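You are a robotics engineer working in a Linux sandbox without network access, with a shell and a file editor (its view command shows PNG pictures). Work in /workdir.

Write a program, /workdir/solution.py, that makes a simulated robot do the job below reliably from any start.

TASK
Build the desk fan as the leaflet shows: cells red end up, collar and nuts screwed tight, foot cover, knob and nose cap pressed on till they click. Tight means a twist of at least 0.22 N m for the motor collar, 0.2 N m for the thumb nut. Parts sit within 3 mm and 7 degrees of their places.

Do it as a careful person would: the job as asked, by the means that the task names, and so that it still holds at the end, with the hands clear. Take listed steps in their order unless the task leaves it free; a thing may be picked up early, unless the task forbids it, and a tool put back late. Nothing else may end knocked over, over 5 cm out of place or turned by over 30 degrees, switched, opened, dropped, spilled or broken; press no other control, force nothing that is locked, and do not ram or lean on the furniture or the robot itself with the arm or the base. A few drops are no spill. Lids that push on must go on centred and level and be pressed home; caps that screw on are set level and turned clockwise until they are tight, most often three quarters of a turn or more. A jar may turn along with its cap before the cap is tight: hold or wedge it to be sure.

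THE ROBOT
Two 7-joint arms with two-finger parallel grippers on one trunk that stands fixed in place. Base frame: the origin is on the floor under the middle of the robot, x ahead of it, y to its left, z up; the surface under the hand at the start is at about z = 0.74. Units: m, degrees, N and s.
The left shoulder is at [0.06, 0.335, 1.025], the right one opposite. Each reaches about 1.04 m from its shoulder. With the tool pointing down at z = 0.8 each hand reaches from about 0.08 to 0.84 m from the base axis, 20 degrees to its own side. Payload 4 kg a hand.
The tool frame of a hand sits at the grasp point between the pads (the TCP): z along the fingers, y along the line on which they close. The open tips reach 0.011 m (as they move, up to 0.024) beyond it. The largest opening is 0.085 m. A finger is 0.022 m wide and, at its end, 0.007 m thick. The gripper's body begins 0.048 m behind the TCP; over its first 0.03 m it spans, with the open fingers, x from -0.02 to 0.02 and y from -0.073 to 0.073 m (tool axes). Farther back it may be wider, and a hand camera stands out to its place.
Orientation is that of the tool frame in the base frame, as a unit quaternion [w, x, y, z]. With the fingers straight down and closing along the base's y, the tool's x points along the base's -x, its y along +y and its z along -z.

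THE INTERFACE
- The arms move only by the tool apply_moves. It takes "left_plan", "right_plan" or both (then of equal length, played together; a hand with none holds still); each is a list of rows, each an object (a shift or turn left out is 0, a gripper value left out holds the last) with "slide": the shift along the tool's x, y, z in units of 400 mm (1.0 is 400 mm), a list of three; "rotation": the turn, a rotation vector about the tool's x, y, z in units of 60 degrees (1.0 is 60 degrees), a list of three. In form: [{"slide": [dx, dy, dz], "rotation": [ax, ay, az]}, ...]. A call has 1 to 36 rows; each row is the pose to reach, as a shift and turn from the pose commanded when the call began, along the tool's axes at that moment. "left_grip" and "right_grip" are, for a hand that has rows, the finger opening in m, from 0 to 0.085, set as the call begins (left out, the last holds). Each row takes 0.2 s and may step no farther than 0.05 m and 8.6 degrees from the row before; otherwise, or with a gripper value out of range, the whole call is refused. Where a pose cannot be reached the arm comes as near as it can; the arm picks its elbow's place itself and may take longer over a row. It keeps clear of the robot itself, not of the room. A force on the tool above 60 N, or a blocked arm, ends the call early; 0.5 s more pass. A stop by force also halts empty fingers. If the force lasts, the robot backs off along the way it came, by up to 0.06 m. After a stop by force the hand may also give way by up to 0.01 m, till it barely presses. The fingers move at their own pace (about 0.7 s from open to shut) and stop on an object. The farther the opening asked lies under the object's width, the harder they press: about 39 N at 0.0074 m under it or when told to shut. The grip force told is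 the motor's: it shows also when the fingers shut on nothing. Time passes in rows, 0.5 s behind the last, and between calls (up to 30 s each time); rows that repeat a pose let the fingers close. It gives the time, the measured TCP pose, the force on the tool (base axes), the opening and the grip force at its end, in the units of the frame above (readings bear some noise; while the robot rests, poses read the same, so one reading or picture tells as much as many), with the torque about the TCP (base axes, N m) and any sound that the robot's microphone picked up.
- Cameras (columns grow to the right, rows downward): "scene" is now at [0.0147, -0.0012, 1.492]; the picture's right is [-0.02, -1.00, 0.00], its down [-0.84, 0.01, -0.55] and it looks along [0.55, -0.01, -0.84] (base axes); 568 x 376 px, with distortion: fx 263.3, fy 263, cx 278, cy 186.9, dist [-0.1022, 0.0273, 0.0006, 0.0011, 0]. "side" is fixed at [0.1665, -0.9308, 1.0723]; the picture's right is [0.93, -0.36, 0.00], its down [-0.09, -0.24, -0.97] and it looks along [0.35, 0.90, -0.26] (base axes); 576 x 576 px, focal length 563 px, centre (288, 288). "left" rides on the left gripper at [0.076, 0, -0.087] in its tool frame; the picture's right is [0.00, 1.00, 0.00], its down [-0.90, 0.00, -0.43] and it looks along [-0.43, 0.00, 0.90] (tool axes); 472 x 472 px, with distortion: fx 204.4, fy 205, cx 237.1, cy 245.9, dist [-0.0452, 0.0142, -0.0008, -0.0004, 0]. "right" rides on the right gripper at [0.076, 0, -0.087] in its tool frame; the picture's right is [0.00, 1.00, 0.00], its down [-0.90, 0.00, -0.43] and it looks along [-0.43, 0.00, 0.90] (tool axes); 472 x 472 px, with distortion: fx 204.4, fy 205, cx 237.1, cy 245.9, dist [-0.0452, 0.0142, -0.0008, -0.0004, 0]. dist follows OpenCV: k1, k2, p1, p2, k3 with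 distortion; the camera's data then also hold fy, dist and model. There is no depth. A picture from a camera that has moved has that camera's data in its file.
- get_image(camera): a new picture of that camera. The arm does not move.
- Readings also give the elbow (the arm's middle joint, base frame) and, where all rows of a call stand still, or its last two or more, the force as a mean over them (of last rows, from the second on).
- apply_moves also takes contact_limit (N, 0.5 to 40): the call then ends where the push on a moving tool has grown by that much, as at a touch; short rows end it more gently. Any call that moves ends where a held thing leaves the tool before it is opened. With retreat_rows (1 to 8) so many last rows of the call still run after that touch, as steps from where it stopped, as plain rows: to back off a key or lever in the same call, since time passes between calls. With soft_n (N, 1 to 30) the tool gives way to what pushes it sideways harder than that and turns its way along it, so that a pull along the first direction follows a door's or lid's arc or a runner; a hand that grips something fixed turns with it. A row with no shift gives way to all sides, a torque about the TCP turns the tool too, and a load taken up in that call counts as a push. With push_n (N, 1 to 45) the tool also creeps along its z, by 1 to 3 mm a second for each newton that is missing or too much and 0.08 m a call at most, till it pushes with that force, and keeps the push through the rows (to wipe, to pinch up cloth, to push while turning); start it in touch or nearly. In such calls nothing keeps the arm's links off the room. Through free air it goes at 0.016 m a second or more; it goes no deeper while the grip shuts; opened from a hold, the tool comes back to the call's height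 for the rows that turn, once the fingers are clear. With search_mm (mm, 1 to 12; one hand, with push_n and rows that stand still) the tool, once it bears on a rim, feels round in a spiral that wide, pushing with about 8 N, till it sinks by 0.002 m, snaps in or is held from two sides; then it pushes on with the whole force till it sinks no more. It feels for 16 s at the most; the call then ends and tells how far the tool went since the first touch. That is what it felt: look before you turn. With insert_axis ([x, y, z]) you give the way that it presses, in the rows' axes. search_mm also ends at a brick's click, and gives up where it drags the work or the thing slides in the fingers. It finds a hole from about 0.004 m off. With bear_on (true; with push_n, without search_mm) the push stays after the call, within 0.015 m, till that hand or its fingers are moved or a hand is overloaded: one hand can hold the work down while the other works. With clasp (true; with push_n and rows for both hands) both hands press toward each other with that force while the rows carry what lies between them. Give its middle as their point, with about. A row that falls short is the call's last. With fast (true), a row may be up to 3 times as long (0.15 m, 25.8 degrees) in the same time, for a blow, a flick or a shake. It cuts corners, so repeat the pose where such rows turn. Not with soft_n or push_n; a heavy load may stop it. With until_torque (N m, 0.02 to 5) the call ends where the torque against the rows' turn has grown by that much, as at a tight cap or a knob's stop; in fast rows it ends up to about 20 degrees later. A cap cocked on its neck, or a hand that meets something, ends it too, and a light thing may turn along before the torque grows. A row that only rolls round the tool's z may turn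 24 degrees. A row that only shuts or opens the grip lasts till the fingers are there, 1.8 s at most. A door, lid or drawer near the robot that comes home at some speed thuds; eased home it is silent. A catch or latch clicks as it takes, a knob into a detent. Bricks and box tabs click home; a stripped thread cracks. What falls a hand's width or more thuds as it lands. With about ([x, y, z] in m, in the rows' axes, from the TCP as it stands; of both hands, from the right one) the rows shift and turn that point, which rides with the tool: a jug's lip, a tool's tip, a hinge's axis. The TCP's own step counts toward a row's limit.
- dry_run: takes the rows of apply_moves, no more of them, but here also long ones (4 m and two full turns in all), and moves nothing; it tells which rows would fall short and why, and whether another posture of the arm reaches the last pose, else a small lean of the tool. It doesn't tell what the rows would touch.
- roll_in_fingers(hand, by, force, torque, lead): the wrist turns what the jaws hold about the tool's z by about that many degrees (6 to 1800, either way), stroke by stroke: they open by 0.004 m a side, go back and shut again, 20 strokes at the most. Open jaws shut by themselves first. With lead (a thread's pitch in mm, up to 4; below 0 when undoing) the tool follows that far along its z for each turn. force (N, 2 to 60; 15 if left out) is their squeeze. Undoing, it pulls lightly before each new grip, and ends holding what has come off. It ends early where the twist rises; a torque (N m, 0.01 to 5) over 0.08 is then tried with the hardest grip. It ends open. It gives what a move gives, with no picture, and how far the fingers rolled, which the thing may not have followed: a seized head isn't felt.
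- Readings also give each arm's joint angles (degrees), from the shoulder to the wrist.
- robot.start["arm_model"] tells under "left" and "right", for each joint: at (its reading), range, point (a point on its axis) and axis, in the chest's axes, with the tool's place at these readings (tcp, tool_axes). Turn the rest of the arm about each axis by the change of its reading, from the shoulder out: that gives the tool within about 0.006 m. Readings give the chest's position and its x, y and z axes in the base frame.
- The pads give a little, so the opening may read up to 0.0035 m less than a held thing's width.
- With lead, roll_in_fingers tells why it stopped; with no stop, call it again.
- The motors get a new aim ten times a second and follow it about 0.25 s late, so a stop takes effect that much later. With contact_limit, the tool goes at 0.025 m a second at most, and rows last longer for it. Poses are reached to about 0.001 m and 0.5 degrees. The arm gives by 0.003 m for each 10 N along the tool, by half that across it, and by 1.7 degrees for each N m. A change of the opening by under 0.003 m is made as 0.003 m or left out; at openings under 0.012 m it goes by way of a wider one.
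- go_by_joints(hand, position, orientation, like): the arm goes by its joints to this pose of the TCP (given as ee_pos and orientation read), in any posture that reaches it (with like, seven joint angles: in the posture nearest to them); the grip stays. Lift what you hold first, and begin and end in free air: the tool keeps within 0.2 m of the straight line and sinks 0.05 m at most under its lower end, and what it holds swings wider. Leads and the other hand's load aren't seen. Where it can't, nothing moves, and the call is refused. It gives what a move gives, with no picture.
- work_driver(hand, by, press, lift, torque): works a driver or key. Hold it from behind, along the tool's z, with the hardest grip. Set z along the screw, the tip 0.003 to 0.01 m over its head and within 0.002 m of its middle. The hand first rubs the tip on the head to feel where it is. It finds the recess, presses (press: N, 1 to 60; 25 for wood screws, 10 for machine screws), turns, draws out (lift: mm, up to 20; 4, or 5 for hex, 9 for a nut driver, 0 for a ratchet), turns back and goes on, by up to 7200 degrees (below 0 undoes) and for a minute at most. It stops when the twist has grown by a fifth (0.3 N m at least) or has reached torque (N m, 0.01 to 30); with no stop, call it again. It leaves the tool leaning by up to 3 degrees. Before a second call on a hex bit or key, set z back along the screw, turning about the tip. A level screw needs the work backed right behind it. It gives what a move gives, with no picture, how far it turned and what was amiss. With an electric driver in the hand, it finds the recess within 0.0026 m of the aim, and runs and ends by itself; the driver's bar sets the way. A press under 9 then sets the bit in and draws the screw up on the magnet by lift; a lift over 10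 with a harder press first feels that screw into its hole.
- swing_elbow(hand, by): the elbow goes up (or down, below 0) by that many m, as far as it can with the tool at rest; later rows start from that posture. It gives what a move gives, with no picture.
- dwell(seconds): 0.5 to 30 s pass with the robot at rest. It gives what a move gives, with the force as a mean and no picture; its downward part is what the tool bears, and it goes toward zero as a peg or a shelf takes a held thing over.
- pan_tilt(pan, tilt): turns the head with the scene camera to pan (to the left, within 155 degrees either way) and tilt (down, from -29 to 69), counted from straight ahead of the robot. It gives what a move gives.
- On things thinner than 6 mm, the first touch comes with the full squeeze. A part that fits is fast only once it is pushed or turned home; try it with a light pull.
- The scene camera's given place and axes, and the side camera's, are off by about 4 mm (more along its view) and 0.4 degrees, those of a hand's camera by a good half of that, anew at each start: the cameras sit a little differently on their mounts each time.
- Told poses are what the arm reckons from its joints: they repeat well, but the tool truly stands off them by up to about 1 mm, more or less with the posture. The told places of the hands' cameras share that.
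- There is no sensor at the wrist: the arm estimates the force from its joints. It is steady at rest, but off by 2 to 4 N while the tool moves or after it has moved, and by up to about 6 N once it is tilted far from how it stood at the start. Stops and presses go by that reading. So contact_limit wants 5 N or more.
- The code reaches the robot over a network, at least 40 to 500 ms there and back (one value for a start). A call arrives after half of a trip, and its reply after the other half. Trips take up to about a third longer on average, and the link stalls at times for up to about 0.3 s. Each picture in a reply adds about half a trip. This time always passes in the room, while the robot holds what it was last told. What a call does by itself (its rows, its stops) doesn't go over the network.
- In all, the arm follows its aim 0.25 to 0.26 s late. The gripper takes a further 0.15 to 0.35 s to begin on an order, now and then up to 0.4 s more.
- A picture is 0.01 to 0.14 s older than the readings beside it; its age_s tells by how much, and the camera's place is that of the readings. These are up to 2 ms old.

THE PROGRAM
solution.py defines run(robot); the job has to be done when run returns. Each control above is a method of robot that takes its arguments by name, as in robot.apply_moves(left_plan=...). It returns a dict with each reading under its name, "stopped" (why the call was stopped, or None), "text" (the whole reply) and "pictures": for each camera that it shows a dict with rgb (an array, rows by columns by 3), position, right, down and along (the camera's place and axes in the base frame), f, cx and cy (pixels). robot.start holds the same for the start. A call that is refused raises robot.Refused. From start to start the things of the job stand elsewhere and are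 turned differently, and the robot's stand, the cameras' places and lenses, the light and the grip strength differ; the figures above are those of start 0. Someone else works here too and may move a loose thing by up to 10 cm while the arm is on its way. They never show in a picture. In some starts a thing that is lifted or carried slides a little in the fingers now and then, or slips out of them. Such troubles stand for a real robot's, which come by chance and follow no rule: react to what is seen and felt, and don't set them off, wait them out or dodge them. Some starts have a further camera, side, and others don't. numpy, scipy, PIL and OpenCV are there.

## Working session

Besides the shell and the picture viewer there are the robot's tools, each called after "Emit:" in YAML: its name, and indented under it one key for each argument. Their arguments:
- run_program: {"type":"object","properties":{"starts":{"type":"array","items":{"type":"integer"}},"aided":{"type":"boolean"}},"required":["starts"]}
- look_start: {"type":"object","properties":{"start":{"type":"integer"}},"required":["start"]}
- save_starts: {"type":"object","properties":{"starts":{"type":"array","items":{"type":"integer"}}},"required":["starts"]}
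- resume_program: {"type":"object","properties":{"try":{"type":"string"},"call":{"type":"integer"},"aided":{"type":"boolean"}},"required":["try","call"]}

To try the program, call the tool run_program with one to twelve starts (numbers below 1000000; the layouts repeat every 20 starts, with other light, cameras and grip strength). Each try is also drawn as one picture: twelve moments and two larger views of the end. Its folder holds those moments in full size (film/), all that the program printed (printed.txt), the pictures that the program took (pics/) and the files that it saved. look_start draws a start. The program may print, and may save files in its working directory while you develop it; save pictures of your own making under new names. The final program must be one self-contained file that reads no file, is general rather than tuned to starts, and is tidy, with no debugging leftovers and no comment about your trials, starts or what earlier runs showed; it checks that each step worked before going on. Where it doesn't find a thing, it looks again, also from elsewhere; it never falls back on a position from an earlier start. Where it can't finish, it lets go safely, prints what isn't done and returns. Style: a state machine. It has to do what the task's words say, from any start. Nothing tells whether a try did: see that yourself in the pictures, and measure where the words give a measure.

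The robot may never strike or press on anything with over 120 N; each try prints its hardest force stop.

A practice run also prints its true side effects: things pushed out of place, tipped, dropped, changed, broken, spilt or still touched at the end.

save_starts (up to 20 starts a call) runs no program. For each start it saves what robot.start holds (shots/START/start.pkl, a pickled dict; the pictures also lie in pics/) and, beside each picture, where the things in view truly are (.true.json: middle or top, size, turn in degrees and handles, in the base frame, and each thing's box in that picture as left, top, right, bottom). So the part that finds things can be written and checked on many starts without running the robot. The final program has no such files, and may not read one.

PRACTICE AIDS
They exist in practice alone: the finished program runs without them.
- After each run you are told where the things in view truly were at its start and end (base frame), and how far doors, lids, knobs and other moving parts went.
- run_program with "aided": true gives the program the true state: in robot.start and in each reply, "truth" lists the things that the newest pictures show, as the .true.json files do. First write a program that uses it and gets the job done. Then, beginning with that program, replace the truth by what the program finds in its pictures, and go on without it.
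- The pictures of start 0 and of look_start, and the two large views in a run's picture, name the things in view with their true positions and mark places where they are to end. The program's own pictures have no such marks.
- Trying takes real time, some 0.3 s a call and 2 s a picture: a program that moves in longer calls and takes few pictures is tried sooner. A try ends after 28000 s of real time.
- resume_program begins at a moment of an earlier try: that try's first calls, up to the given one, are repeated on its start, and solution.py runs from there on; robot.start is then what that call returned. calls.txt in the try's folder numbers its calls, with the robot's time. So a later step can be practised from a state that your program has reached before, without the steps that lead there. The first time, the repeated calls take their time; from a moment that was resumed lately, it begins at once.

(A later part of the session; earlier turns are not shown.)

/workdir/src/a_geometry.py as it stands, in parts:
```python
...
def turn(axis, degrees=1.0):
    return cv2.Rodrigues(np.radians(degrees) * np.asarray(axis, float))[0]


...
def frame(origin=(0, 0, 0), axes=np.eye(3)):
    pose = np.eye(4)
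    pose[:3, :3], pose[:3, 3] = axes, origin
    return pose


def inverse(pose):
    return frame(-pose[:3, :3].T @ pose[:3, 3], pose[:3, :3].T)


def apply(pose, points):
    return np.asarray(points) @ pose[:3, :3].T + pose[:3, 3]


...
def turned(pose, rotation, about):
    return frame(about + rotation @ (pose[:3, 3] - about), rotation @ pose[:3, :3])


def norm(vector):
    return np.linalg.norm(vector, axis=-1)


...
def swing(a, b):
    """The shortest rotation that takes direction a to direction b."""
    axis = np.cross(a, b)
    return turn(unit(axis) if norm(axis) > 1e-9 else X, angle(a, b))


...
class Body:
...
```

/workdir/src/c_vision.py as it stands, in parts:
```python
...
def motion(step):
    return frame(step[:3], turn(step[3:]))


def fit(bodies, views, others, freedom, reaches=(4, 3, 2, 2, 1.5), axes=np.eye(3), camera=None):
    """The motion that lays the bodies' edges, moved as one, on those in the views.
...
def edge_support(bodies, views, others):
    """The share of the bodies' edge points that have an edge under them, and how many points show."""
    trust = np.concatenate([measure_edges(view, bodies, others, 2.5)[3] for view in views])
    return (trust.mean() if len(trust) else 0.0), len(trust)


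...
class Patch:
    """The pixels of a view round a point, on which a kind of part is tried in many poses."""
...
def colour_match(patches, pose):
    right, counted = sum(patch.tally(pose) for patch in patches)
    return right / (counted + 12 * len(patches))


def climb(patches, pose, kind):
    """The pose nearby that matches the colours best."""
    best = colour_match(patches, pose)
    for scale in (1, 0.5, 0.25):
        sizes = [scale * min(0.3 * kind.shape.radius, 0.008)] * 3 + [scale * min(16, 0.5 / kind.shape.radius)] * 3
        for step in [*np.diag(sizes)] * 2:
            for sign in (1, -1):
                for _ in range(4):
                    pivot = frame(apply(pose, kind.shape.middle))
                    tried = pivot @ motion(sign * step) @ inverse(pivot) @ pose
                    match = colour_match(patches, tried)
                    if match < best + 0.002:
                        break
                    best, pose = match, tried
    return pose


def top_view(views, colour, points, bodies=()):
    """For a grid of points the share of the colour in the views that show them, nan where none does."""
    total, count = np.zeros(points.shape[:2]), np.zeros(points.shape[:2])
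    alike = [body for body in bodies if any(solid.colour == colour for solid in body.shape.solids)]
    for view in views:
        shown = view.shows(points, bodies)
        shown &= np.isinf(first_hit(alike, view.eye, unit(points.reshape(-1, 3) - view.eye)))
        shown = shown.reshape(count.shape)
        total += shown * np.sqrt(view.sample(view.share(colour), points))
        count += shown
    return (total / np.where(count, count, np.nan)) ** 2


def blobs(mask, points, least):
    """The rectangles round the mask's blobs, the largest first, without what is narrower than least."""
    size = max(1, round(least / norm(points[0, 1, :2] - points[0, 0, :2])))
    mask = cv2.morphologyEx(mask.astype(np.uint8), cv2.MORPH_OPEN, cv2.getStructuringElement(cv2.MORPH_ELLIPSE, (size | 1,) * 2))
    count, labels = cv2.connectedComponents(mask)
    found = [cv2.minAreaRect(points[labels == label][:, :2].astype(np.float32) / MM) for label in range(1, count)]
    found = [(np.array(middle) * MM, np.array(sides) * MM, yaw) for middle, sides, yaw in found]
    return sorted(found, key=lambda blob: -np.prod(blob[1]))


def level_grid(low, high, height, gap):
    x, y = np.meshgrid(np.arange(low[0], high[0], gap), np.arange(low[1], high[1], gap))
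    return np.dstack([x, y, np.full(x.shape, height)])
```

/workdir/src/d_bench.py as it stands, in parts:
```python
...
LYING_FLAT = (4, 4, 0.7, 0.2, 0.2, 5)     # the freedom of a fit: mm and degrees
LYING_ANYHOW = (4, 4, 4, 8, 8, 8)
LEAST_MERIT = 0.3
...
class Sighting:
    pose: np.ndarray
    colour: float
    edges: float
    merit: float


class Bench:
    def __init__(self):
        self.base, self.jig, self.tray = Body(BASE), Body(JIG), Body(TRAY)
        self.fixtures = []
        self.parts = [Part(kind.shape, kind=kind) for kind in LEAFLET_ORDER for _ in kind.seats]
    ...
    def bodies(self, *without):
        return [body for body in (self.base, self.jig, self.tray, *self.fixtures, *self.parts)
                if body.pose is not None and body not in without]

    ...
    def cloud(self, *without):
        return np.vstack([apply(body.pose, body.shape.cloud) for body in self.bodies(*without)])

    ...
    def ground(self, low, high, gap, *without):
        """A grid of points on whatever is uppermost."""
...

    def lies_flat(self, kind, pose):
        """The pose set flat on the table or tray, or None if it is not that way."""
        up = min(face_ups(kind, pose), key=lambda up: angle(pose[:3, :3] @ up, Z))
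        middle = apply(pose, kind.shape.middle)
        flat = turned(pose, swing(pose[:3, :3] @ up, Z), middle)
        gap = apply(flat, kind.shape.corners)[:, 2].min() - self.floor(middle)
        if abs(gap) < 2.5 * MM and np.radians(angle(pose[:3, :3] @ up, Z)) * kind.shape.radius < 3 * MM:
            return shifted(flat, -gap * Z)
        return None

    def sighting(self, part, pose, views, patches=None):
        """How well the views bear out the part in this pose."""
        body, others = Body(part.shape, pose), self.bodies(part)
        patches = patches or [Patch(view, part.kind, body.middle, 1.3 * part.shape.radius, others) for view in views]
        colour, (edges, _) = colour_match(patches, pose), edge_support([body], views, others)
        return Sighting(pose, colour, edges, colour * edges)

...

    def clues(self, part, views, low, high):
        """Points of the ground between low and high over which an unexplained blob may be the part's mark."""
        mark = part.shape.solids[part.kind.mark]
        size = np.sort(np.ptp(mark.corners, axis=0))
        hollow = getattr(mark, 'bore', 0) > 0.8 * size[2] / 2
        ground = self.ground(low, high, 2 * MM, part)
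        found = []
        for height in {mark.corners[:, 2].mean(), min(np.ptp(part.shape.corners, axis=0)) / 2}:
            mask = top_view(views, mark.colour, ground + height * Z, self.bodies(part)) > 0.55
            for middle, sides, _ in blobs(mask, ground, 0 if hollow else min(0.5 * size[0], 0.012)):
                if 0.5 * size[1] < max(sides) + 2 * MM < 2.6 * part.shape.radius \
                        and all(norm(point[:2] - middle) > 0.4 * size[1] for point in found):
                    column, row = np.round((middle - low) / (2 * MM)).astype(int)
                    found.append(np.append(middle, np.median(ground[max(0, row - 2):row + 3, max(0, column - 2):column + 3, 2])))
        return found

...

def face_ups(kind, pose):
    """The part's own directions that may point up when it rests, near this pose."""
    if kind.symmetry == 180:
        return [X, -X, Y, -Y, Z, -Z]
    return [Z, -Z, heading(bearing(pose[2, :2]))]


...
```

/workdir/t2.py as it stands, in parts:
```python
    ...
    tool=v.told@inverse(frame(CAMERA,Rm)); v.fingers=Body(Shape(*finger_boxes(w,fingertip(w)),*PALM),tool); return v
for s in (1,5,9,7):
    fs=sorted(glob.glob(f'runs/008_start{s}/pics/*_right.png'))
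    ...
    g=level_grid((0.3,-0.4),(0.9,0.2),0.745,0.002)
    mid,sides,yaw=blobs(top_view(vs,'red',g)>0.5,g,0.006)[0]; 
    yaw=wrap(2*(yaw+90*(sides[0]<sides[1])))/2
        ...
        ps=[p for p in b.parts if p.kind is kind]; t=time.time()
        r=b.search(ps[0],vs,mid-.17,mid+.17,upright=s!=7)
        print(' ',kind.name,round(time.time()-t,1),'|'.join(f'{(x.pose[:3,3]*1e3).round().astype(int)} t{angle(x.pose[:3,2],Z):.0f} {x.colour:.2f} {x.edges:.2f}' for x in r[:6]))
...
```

```bash
cd /workdir; python - <<'E'
s=open('src/c_vision.py').read()
a=s.index('def climb('); b=s.index('def top_view(')
s=s[:a]+'''def climb(patches, pose, kind, freedom):
    """The pose nearby that matches the colours best, moved only in the ways that freedom leaves open."""
    best = colour_match(patches, pose)
    sizes = [min(0.3 * kind.shape.radius, 0.008)] * 3 + [min(16, 0.5 / kind.shape.radius)] * 3
    steps = np.diag(sizes)[np.array(freedom) > 1]
    for scale, step, sign in itertools.product((1, 1, 0.5, 0.5, 0.25), steps, (1, -1)):
        for _ in range(4):
            pivot = frame(apply(pose, kind.shape.middle))
            tried = pivot @ motion(sign * scale * step) @ inverse(pivot) @ pose
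            match = colour_match(patches, tried)
            if match < best + 0.002:
                break
            best, pose = match, tried
    return pose


'''+s[b:]
a=s.index('def blobs('); b=s.index('def level_grid(')
s=s[:a]+'''def blobs(mask, points, least=0.0, bridged=0.0):
    """The rectangles round a mask's blobs, the largest first; gaps are bridged and thin things left out."""
    mask = mask.astype(np.uint8)
    for operation, width in ((cv2.MORPH_CLOSE, bridged), (cv2.MORPH_OPEN, least)):
        size = round(width / norm(points[0, 1, :2] - points[0, 0, :2])) | 1
        mask = cv2.morphologyEx(mask, operation, cv2.getStructuringElement(cv2.MORPH_ELLIPSE, (size, size)))
    count, labels = cv2.connectedComponents(mask)
    found = [cv2.minAreaRect(points[labels == label][:, :2].astype(np.float32) / MM) for label in range(1, count)]
    found = [(np.array(middle) * MM, np.array(sides) * MM, yaw) for middle, sides, yaw in found]
    return sorted(found, key=lambda blob: -np.prod(blob[1]))


'''+s[b:]
open('src/c_vision.py','w').write(s)
s=open('src/d_bench.py').read()
a=s.index('    def lies_flat('); b=s.index('    def clues(')
s=s[:a]+'''    def sighting(self, part, pose, views, freedom=None, patches=None):
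        """How well the views bear out the part in this pose, or in the one that its edges are fitted to."""
        others = self.bodies(part)
        if freedom:
            pose = fit([Body(part.shape, pose)], views, others, freedom, (5, 4, 3, 2, 2, 1.5)) @ pose
        body = Body(part.shape, pose)
        patches = patches or [Patch(view, part.kind, body.middle, 1.3 * part.shape.radius, others) for view in views]
        return Sighting(pose, freedom, colour_match(patches, pose), *edge_support([body], views, others))

    def identify(self, part, point, views, upright=False):
        """The best sighting of the part, any way up, with its mark over this point of the ground."""
        kind, others = part.kind, self.bodies(part)
        mark = kind.shape.solids[kind.mark].corners.mean(axis=0)
        reach = norm(kind.shape.corners - mark).max()
        patches = [Patch(view, kind, point + 0.4 * reach * Z, 1.15 * reach + 0.006, others) for view in views]
        trials = [(up, LYING_FLAT) for up in faces(kind)[:1 if upright else None]]
        if not upright and norm(self.cloud(part)[:, :2] - point[:2]).min() < reach:
            trials += [(up, LEANING) for up in faces(kind) + slants(kind)]
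        found = []
        for up, freedom in trials:
            poses = []
            for yaw in np.arange(0, (kind.symmetry or 1) if abs(up[2]) == 1 else 360, min(15, 0.6 / kind.shape.radius)):
                axes = turn(Z, yaw) @ swing(up, Z)
                poses.append(frame(point - axes @ mark * (1, 1, 0) - (kind.shape.corners @ axes[2]).min() * Z, axes))
            best = climb(patches, max(poses, key=lambda pose: colour_match(patches, pose)), kind, freedom)
            found.append(self.sighting(part, best, views, freedom, patches))
            if abs(up[2]) < 0.1 and not kind.reversible:
                other_way = turned(found[-1].pose, turn(best[:3, :3] @ up, 180), apply(found[-1].pose, kind.shape.middle))
                found.append(self.sighting(part, other_way, views, freedom, patches))
        return max(found, key=lambda sighting: sighting.merit)

'''+s[b:]
a=s.index('def face_ups(')
s=s[:a]+'''def faces(kind):
    """The part's own directions that can point up when it lies flat."""
    ups = [Z] if kind.reversible else [Z, -Z]
    return ups + ([X, Y] if kind.symmetry == 180 else [X] if kind.shape.radius < 0.05 else [])


def slants(kind):
    """Those that may point up when it leans on something."""
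    angles = (25, 60, 120, 155) if kind.shape.radius < 0.05 else (20,)
    return [turn(axis, a) @ Z for a in angles for axis in ((X, Y) if kind.symmetry == 180 else (Y,))]
'''
s=s.replace('LYING_ANYHOW','LEANING')
s=s.replace('''    pose: np.ndarray
    colour: float
    edges: float
    merit: float
''','''    pose: np.ndarray
    freedom: tuple
    colour: float       # the share of its pixels that have the right colour
    edges: float        # the share of its edge points that have an edge under them
    count: int          # how many edge points show

    @property
    def merit(self):
        return self.colour * self.edges * (0.85 if self.freedom == LEANING else 1)
''')
open('src/d_bench.py','w').write(s)
s=open('t2.py').read()
s=s.replace("g,0.006)[0]","g,0.006,0.03)[0]").replace("(1,5,9,7)","(1,5,9,7,2,8)").replace("upright=s!=7","upright=s in (1,5,2,8)")
open('t2.py','w').write(s)
E
python t2.py | cut -c1-220
```

```text
1 [ 0.59 -0.09] [238. 190.] 0.0 [610.89 -89.21 740.05] [ 0.   -0.    0.11] [0.4  2.56 2.22] [-0.04 -0.07 -0.04] (np.float64(0.7877465152786144), 2858)
tray [ 0.54 -0.41] [0.29 0.3 ] 89.38391876220703
  bush 0.3 [ 497 -511  744] t0 0.73 0.81|[ 501 -440  744] t0 0.71 0.83|[ 502 -309  744] t0 0.70 0.77|[ 503 -373  744] t0 0.68 0.77
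  speed knob 0.3 [ 570 -443  743] t0 0.83 0.58
  cell 0.4 [ 645 -519  744] t0 0.86 0.74|[ 641 -445  746] t0 0.75 0.61|[ 638 -511  744] t0 0.52 0.53
  motor 0.4 [ 575 -310  744] t0 0.67 0.57
  speed switch 1.5 [ 643 -380  744] t0 0.75 0.65|[ 430 -439  744] t0 0.41 0.31|[ 631 -310  744] t0 0.50 0.24|[ 438 -378  744] t0 0.36 0.23|[ 572 -379  744] t0 0.37 0.22|[ 429 -511  744] t0 0.31 0.23
  motor collar 1.0 [ 643 -308  744] t0 0.85 0.71|[ 416 -441  744] t0 0.28 0.21|[ 418 -307  744] t0 0.23 0.20|[ 708 -357  750] t0 0.12 0.31|[ 444 -513  744] t0 0.19 0.17|[ 588 -379  744] t0 0.17 0.10
  thumb nut 0.3 [ 430 -512  744] t0 0.71 0.77|[ 430 -374  744] t0 0.66 0.76|[ 434 -308  744] t0 0.71 0.70|[ 432 -440  744] t0 0.65 0.69|[ 573 -379  744] t0 0.67 0.33
  nose cap 0.3 [ 574 -379  745] t0 0.79 0.81
5 [ 0.59 -0.04] [192. 240.] 0.0 [610.05 -40.   740.14] [-0.   -0.    0.15] [-0.33  1.91  3.62] [-0.1   0.01 -0.12] (np.float64(0.74314393905185), 2881)
tray [ 0.56 -0.35] [0.3  0.29] 8.746162414550781
  bush 0.2 [ 528 -387  744] t0 0.71 0.81|[ 536 -457  744] t0 0.75 0.76|[ 506 -257  744] t0 0.71 0.80|[ 518 -320  744] t0 0.70 0.78
  speed knob 0.3 [ 596 -377  744] t0 0.85 0.57
  cell 0.3 [ 667 -371  744] t0 0.73 0.51|[ 672 -380  744] t0 0.73 0.22
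  motor 0.3 [ 578 -246  744] t0 0.65 0.54
  speed switch 1.3 [ 658 -304  745] t0 0.72 0.32|[ 455 -331  744] t0 0.44 0.21|[ 460 -399  744] t0 0.35 0.22|[ 633 -242  744] t0 0.54 0.12|[ 478 -457  745] t0 0.31 0.20|[ 472 -467  745] t0 0.30 0.20
  motor collar 0.7 [ 646 -233  745] t0 0.85 0.63|[ 434 -330  744] t0 0.32 0.21|[ 455 -472  744] t0 0.24 0.21|[ 423 -268  744] t0 0.24 0.20|[ 445 -400  744] t0 0.28 0.14|[ 394 -371  740] t0 0.08 0.11
  thumb nut 0.3 [ 447 -334  744] t0 0.76 0.73|[ 469 -469  744] t0 0.75 0.73|[ 440 -268  744] t0 0.76 0.68|[ 460 -398  744] t0 0.76 0.68|[ 588 -314  743] t0 0.70 0.29
  nose cap 0.3 [ 589 -314  745] t0 0.82 0.71
9 [ 0.54 -0.19] [240. 196.] 0.0 [ 560.49 -190.01  740.25] [ 0.   -0.   -0.02] [-2.47  0.26  5.19] [-0.03  0.05  0.11] (np.float64(0.7166014004685002), 2875)
tray [ 0.52 -0.51] [0.31 0.3 ] 11.66878604888916
  bush 0.4 [ 501 -616  744] t0 0.75 0.76|[ 477 -480  745] t0 0.70 0.81|[ 490 -546  745] t0 0.72 0.77|[ 462 -418  745] t0 0.72 0.77
  speed knob 0.4 [ 558 -534  744] t0 0.85 0.53
  cell 0.6 [ 633 -533  809] t180 0.88 0.49|[ 627 -521  808] t180 0.74 0.37
  motor 0.6 [ 534 -403  744] t0 0.64 0.46
  speed switch 23.9 [ 619 -459  744] t0 0.68 0.35|[ 420 -491  804] t164 0.42 0.49|[ 418 -447  796] t152 0.48 0.42|[ 367 -439  708] t33 0.51 0.39|[ 432 -550  766] t146 0.48 0.35|[ 381 -514  712] t37 0.50 0.33
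  motor collar 1.6 [ 600 -387  745] t0 0.87 0.66|[ 402 -498  767] t90 0.35 0.23|[ 447 -633  768] t90 0.34 0.22|[ 398 -444  768] t90 0.31 0.19|[ 424 -554  768] t90 0.32 0.17
  thumb nut 0.8 [ 436 -631  756] t180 0.70 0.69|[ 423 -561  756] t180 0.68 0.70|[ 396 -431  756] t180 0.66 0.67|[ 407 -498  756] t180 0.65 0.68|[ 547 -470  754] t180 0.67 0.30
  nose cap 0.4 [ 548 -471  745] t0 0.78 0.69
7 [ 0.64 -0.19] [188. 236.] 0.0 [ 659.54 -188.37  739.99] [ 0.   -0.    0.21] [-1.31 -0.3  -0.52] [ 0.14  0.13 -0.01] (np.float64(0.815665370825404), 2887)
tray [ 0.65 -0.45] [0.29 0.3 ] 90.0
  bush 0.4 [ 614 -556  744] t0 0.73 0.84|[ 617 -417  745] t0 0.70 0.81|[ 616 -485  744] t0 0.70 0.80|[ 614 -354  745] t0 0.73 0.75
  speed knob 0.4 [ 686 -485  744] t0 0.83 0.65
  cell 1.2 [ 771 -572  817] t157 0.75 0.82|[ 756 -487  744] t0 0.75 0.68|[ 754 -552  809] t180 0.49 0.53
  motor 0.6 [ 687 -353  744] t0 0.67 0.58
  speed switch 21.0 [ 757 -422  744] t0 0.79 0.69|[ 524 -416  705] t21 0.63 0.60|[ 545 -489  743] t22 0.64 0.46|[ 531 -578  730] t50 0.59 0.34|[ 544 -558  747] t37 0.46 0.38|[ 574 -356  790] t145 0.51 0.32
  motor collar 1.6 [ 755 -350  746] t0 0.85 0.77|[ 542 -476  767] t90 0.49 0.32|[ 536 -419  768] t90 0.34 0.31|[ 545 -554  768] t90 0.36 0.20|[ 548 -364  768] t90 0.33 0.19
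  thumb nut 0.9 [ 547 -557  744] t0 0.77 0.75|[ 544 -420  744] t0 0.69 0.77|[ 548 -486  744] t0 0.74 0.72|[ 547 -354  745] t0 0.73 0.69|[ 687 -421  755] t180 0.72 0.34
  nose cap 0.4 [ 687 -422  745] t0 0.82 0.80
2 [ 0.49 -0.09] [240. 190.] 0.0 [510.56 -89.   740.07] [ 0.  -0.  -0.2] [ 1.1  -1.28  0.85] [-0.01 -0.   -0.07] (np.float64(0.8008161821331189), 2887)
tray [ 0.46 -0.36] [0.29 0.3 ] 84.61068725585938
  bush 0.3 [ 409 -454  744] t0 0.70 0.79|[ 418 -384  744] t0 0.69 0.79|[ 430 -253  744] t0 0.72 0.75|[ 426 -316  744] t0 0.70 0.74
  speed knob 0.3 [ 487 -392  743] t0 0.80 0.55
  cell 0.4 [ 557 -400  744] t0 0.67 0.58|[ 552 -470  744] t0 0.49 0.53|[ 555 -473  744] t0 0.45 0.49
  motor 0.4 [ 503 -259  744] t0 0.67 0.52
  speed switch 1.3 [ 564 -335  744] t0 0.78 0.62|[ 349 -376  744] t0 0.40 0.26|[ 365 -246  746] t0 0.43 0.23|[ 361 -246  745] t0 0.44 0.22|[ 359 -316  744] t0 0.36 0.26|[ 495 -326  744] t0 0.40 0.21
  motor collar 0.8 [ 571 -263  745] t0 0.84 0.62|[ 327 -447  744] t0 0.31 0.23|[ 335 -381  744] t0 0.28 0.19|[ 362 -260  744] t0 0.37 0.13|[ 364 -322  744] t0 0.16 0.15|[ 511 -329  744] t0 0.17 0.11
  thumb nut 0.4 [ 342 -449  743] t0 0.72 0.75|[ 353 -313  744] t0 0.67 0.77|[ 350 -378  744] t0 0.67 0.70|[ 361 -246  744] t0 0.76 0.60|[ 496 -328  743] t0 0.69 0.31
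  nose cap 0.3 [ 496 -328  745] t0 0.81 0.69
8 [ 0.59 -0.14] [192. 240.] 0.0 [ 610.92 -139.7   740.11] [-0.   -0.    0.13] [0.4  0.53 2.47] [ 0.06 -0.19 -0.19] (np.float64(0.8217319076997714), 2882)
tray [ 0.56 -0.47] [0.3 0.3] 81.63411712646484
  bush 0.3 [ 540 -363  744] t0 0.73 0.85|[ 509 -564  744] t0 0.72 0.82|[ 522 -494  744] t0 0.71 0.82|[ 533 -427  744] t0 0.72 0.79
  speed knob 0.3 [ 591 -506  743] t0 0.80 0.67
  cell 0.4 [ 660 -517  744] t0 0.71 0.62|[ 650 -584  744] t0 0.52 0.52|[ 654 -589  744] t0 0.45 0.46
  motor 0.4 [ 612 -373  743] t0 0.68 0.60
  speed switch 1.2 [ 671 -452  744] t0 0.80 0.73|[ 442 -556  744] t0 0.38 0.31|[ 453 -485  744] t0 0.36 0.28|[ 467 -422  744] t0 0.37 0.25|[ 602 -440  744] t0 0.40 0.20|[ 669 -386  744] t0 0.55 0.13
  motor collar 0.7 [ 681 -380  744] t0 0.85 0.72|[ 427 -554  744] t0 0.32 0.19|[ 457 -345  744] t0 0.26 0.19|[ 469 -429  744] t0 0.23 0.20|[ 438 -484  744] t0 0.23 0.18|[ 617 -443  744] t0 0.18 0.10
  thumb nut 0.3 [ 472 -353  744] t0 0.77 0.76|[ 460 -419  744] t0 0.73 0.76|[ 442 -555  744] t0 0.73 0.75|[ 454 -484  744] t0 0.68 0.74|[ 602 -441  743] t0 0.72 0.36
  nose cap 0.3 [ 602 -442  744] t0 0.84 0.88
```

```bash
cd /workdir && ls -la . src runs
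```

```text
.:
total 116
drwxr-xr-x  8 agent agent 4096 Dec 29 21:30 .
drwxr-xr-x 22 root  root  4096 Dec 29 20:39 ..
-rw-r--r--  1 agent agent 2643 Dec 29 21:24 cs.py
-rw-r--r--  1 agent agent 2006 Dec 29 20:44 dev.py
-rw-r--r--  1 agent agent 1150 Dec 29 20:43 e1.py
-rw-r--r--  1 agent agent 1615 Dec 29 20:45 e2.py
-rw-r--r--  1 agent agent 3270 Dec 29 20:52 e3.py
-rw-r--r--  1 agent agent 1970 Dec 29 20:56 e4.py
-rw-r--r--  1 agent agent 2478 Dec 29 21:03 e5.py
-rw-r--r--  1 agent agent 3634 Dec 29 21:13 e6.py
-rw-r--r--  1 agent agent 1398 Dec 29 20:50 g1.py
-rw-r--r--  1 agent agent 1806 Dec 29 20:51 g2.py
-rw-r--r--  1 agent agent 1741 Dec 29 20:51 g3.py
-rw-r--r--  1 agent agent  760 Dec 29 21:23 g4.py
-rw-r--r--  1 agent agent 6316 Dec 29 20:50 geo.py
drwxr-xr-x  2 agent agent 4096 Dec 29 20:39 pics
drwxr-xr-x 22 agent agent 4096 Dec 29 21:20 runs
drwxr-xr-x 22 agent agent 4096 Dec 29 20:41 shots
-rw-r--r--  1 agent agent  745 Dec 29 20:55 show.py
-rw-r--r--  1 agent agent 2760 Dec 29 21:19 solution.py
drwxr-xr-x  2 agent agent 4096 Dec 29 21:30 src
drwxr-xr-x  3 agent agent 4096 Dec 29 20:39 start0
-rw-r--r--  1 agent agent 2136 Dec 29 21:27 t1.py
-rw-r--r--  1 agent agent 2109 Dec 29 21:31 t2.py
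drwxr-xr-x  2 agent agent 4096 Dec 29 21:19 v
-rw-r--r--  1 agent agent 2399 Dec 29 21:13 xarm.py
-rw-r--r--  1 agent agent 1786 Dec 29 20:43 xlib.py

runs:
total 88
drwxr-xr-x 22 agent agent 4096 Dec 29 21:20 .
drwxr-xr-x  8 agent agent 4096 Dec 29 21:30 ..
drwxr-xr-x  4 agent agent 4096 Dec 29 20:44 002_start0
drwxr-xr-x  4 agent agent 4096 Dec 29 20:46 003_start0
drwxr-xr-x  4 agent agent 4096 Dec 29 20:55 004_start0
drwxr-xr-x  3 agent agent 4096 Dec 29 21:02 005_start0
drwxr-xr-x  4 agent agent 4096 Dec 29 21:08 006_start0
drwxr-xr-x  4 agent agent 4096 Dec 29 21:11 007_start1
drwxr-xr-x  4 agent agent 4096 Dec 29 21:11 007_start12
drwxr-xr-x  4 agent agent 4096 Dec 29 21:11 007_start2
drwxr-xr-x  4 agent agent 4096 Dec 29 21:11 007_start4
drwxr-xr-x  4 agent agent 4096 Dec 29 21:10 007_start5
drwxr-xr-x  4 agent agent 4096 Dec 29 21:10 007_start7
drwxr-xr-x  4 agent agent 4096 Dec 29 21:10 007_start8
drwxr-xr-x  4 agent agent 4096 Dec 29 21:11 007_start9
drwxr-xr-x  4 agent agent 4096 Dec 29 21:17 008_start1
drwxr-xr-x  4 agent agent 4096 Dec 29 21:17 008_start2
drwxr-xr-x  4 agent agent 4096 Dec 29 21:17 008_start5
drwxr-xr-x  4 agent agent 4096 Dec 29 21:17 008_start7
drwxr-xr-x  4 agent agent 4096 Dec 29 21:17 008_start8
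drwxr-xr-x  4 agent agent 4096 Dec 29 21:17 008_start9
drwxr-xr-x  4 agent agent 4096 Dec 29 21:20 009_start0

src:
total 48
drwxr-xr-x 2 agent agent  4096 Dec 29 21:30 .
drwxr-xr-x 8 agent agent  4096 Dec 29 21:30 ..
-rw-r--r-- 1 agent agent  7911 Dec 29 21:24 a_geometry.py
-rw-r--r-- 1 agent agent  6707 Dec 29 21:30 b_shapes.py
-rw-r--r-- 1 agent agent 14340 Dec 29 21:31 c_vision.py
-rw-r--r-- 1 agent agent  6816 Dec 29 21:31 d_bench.py
```

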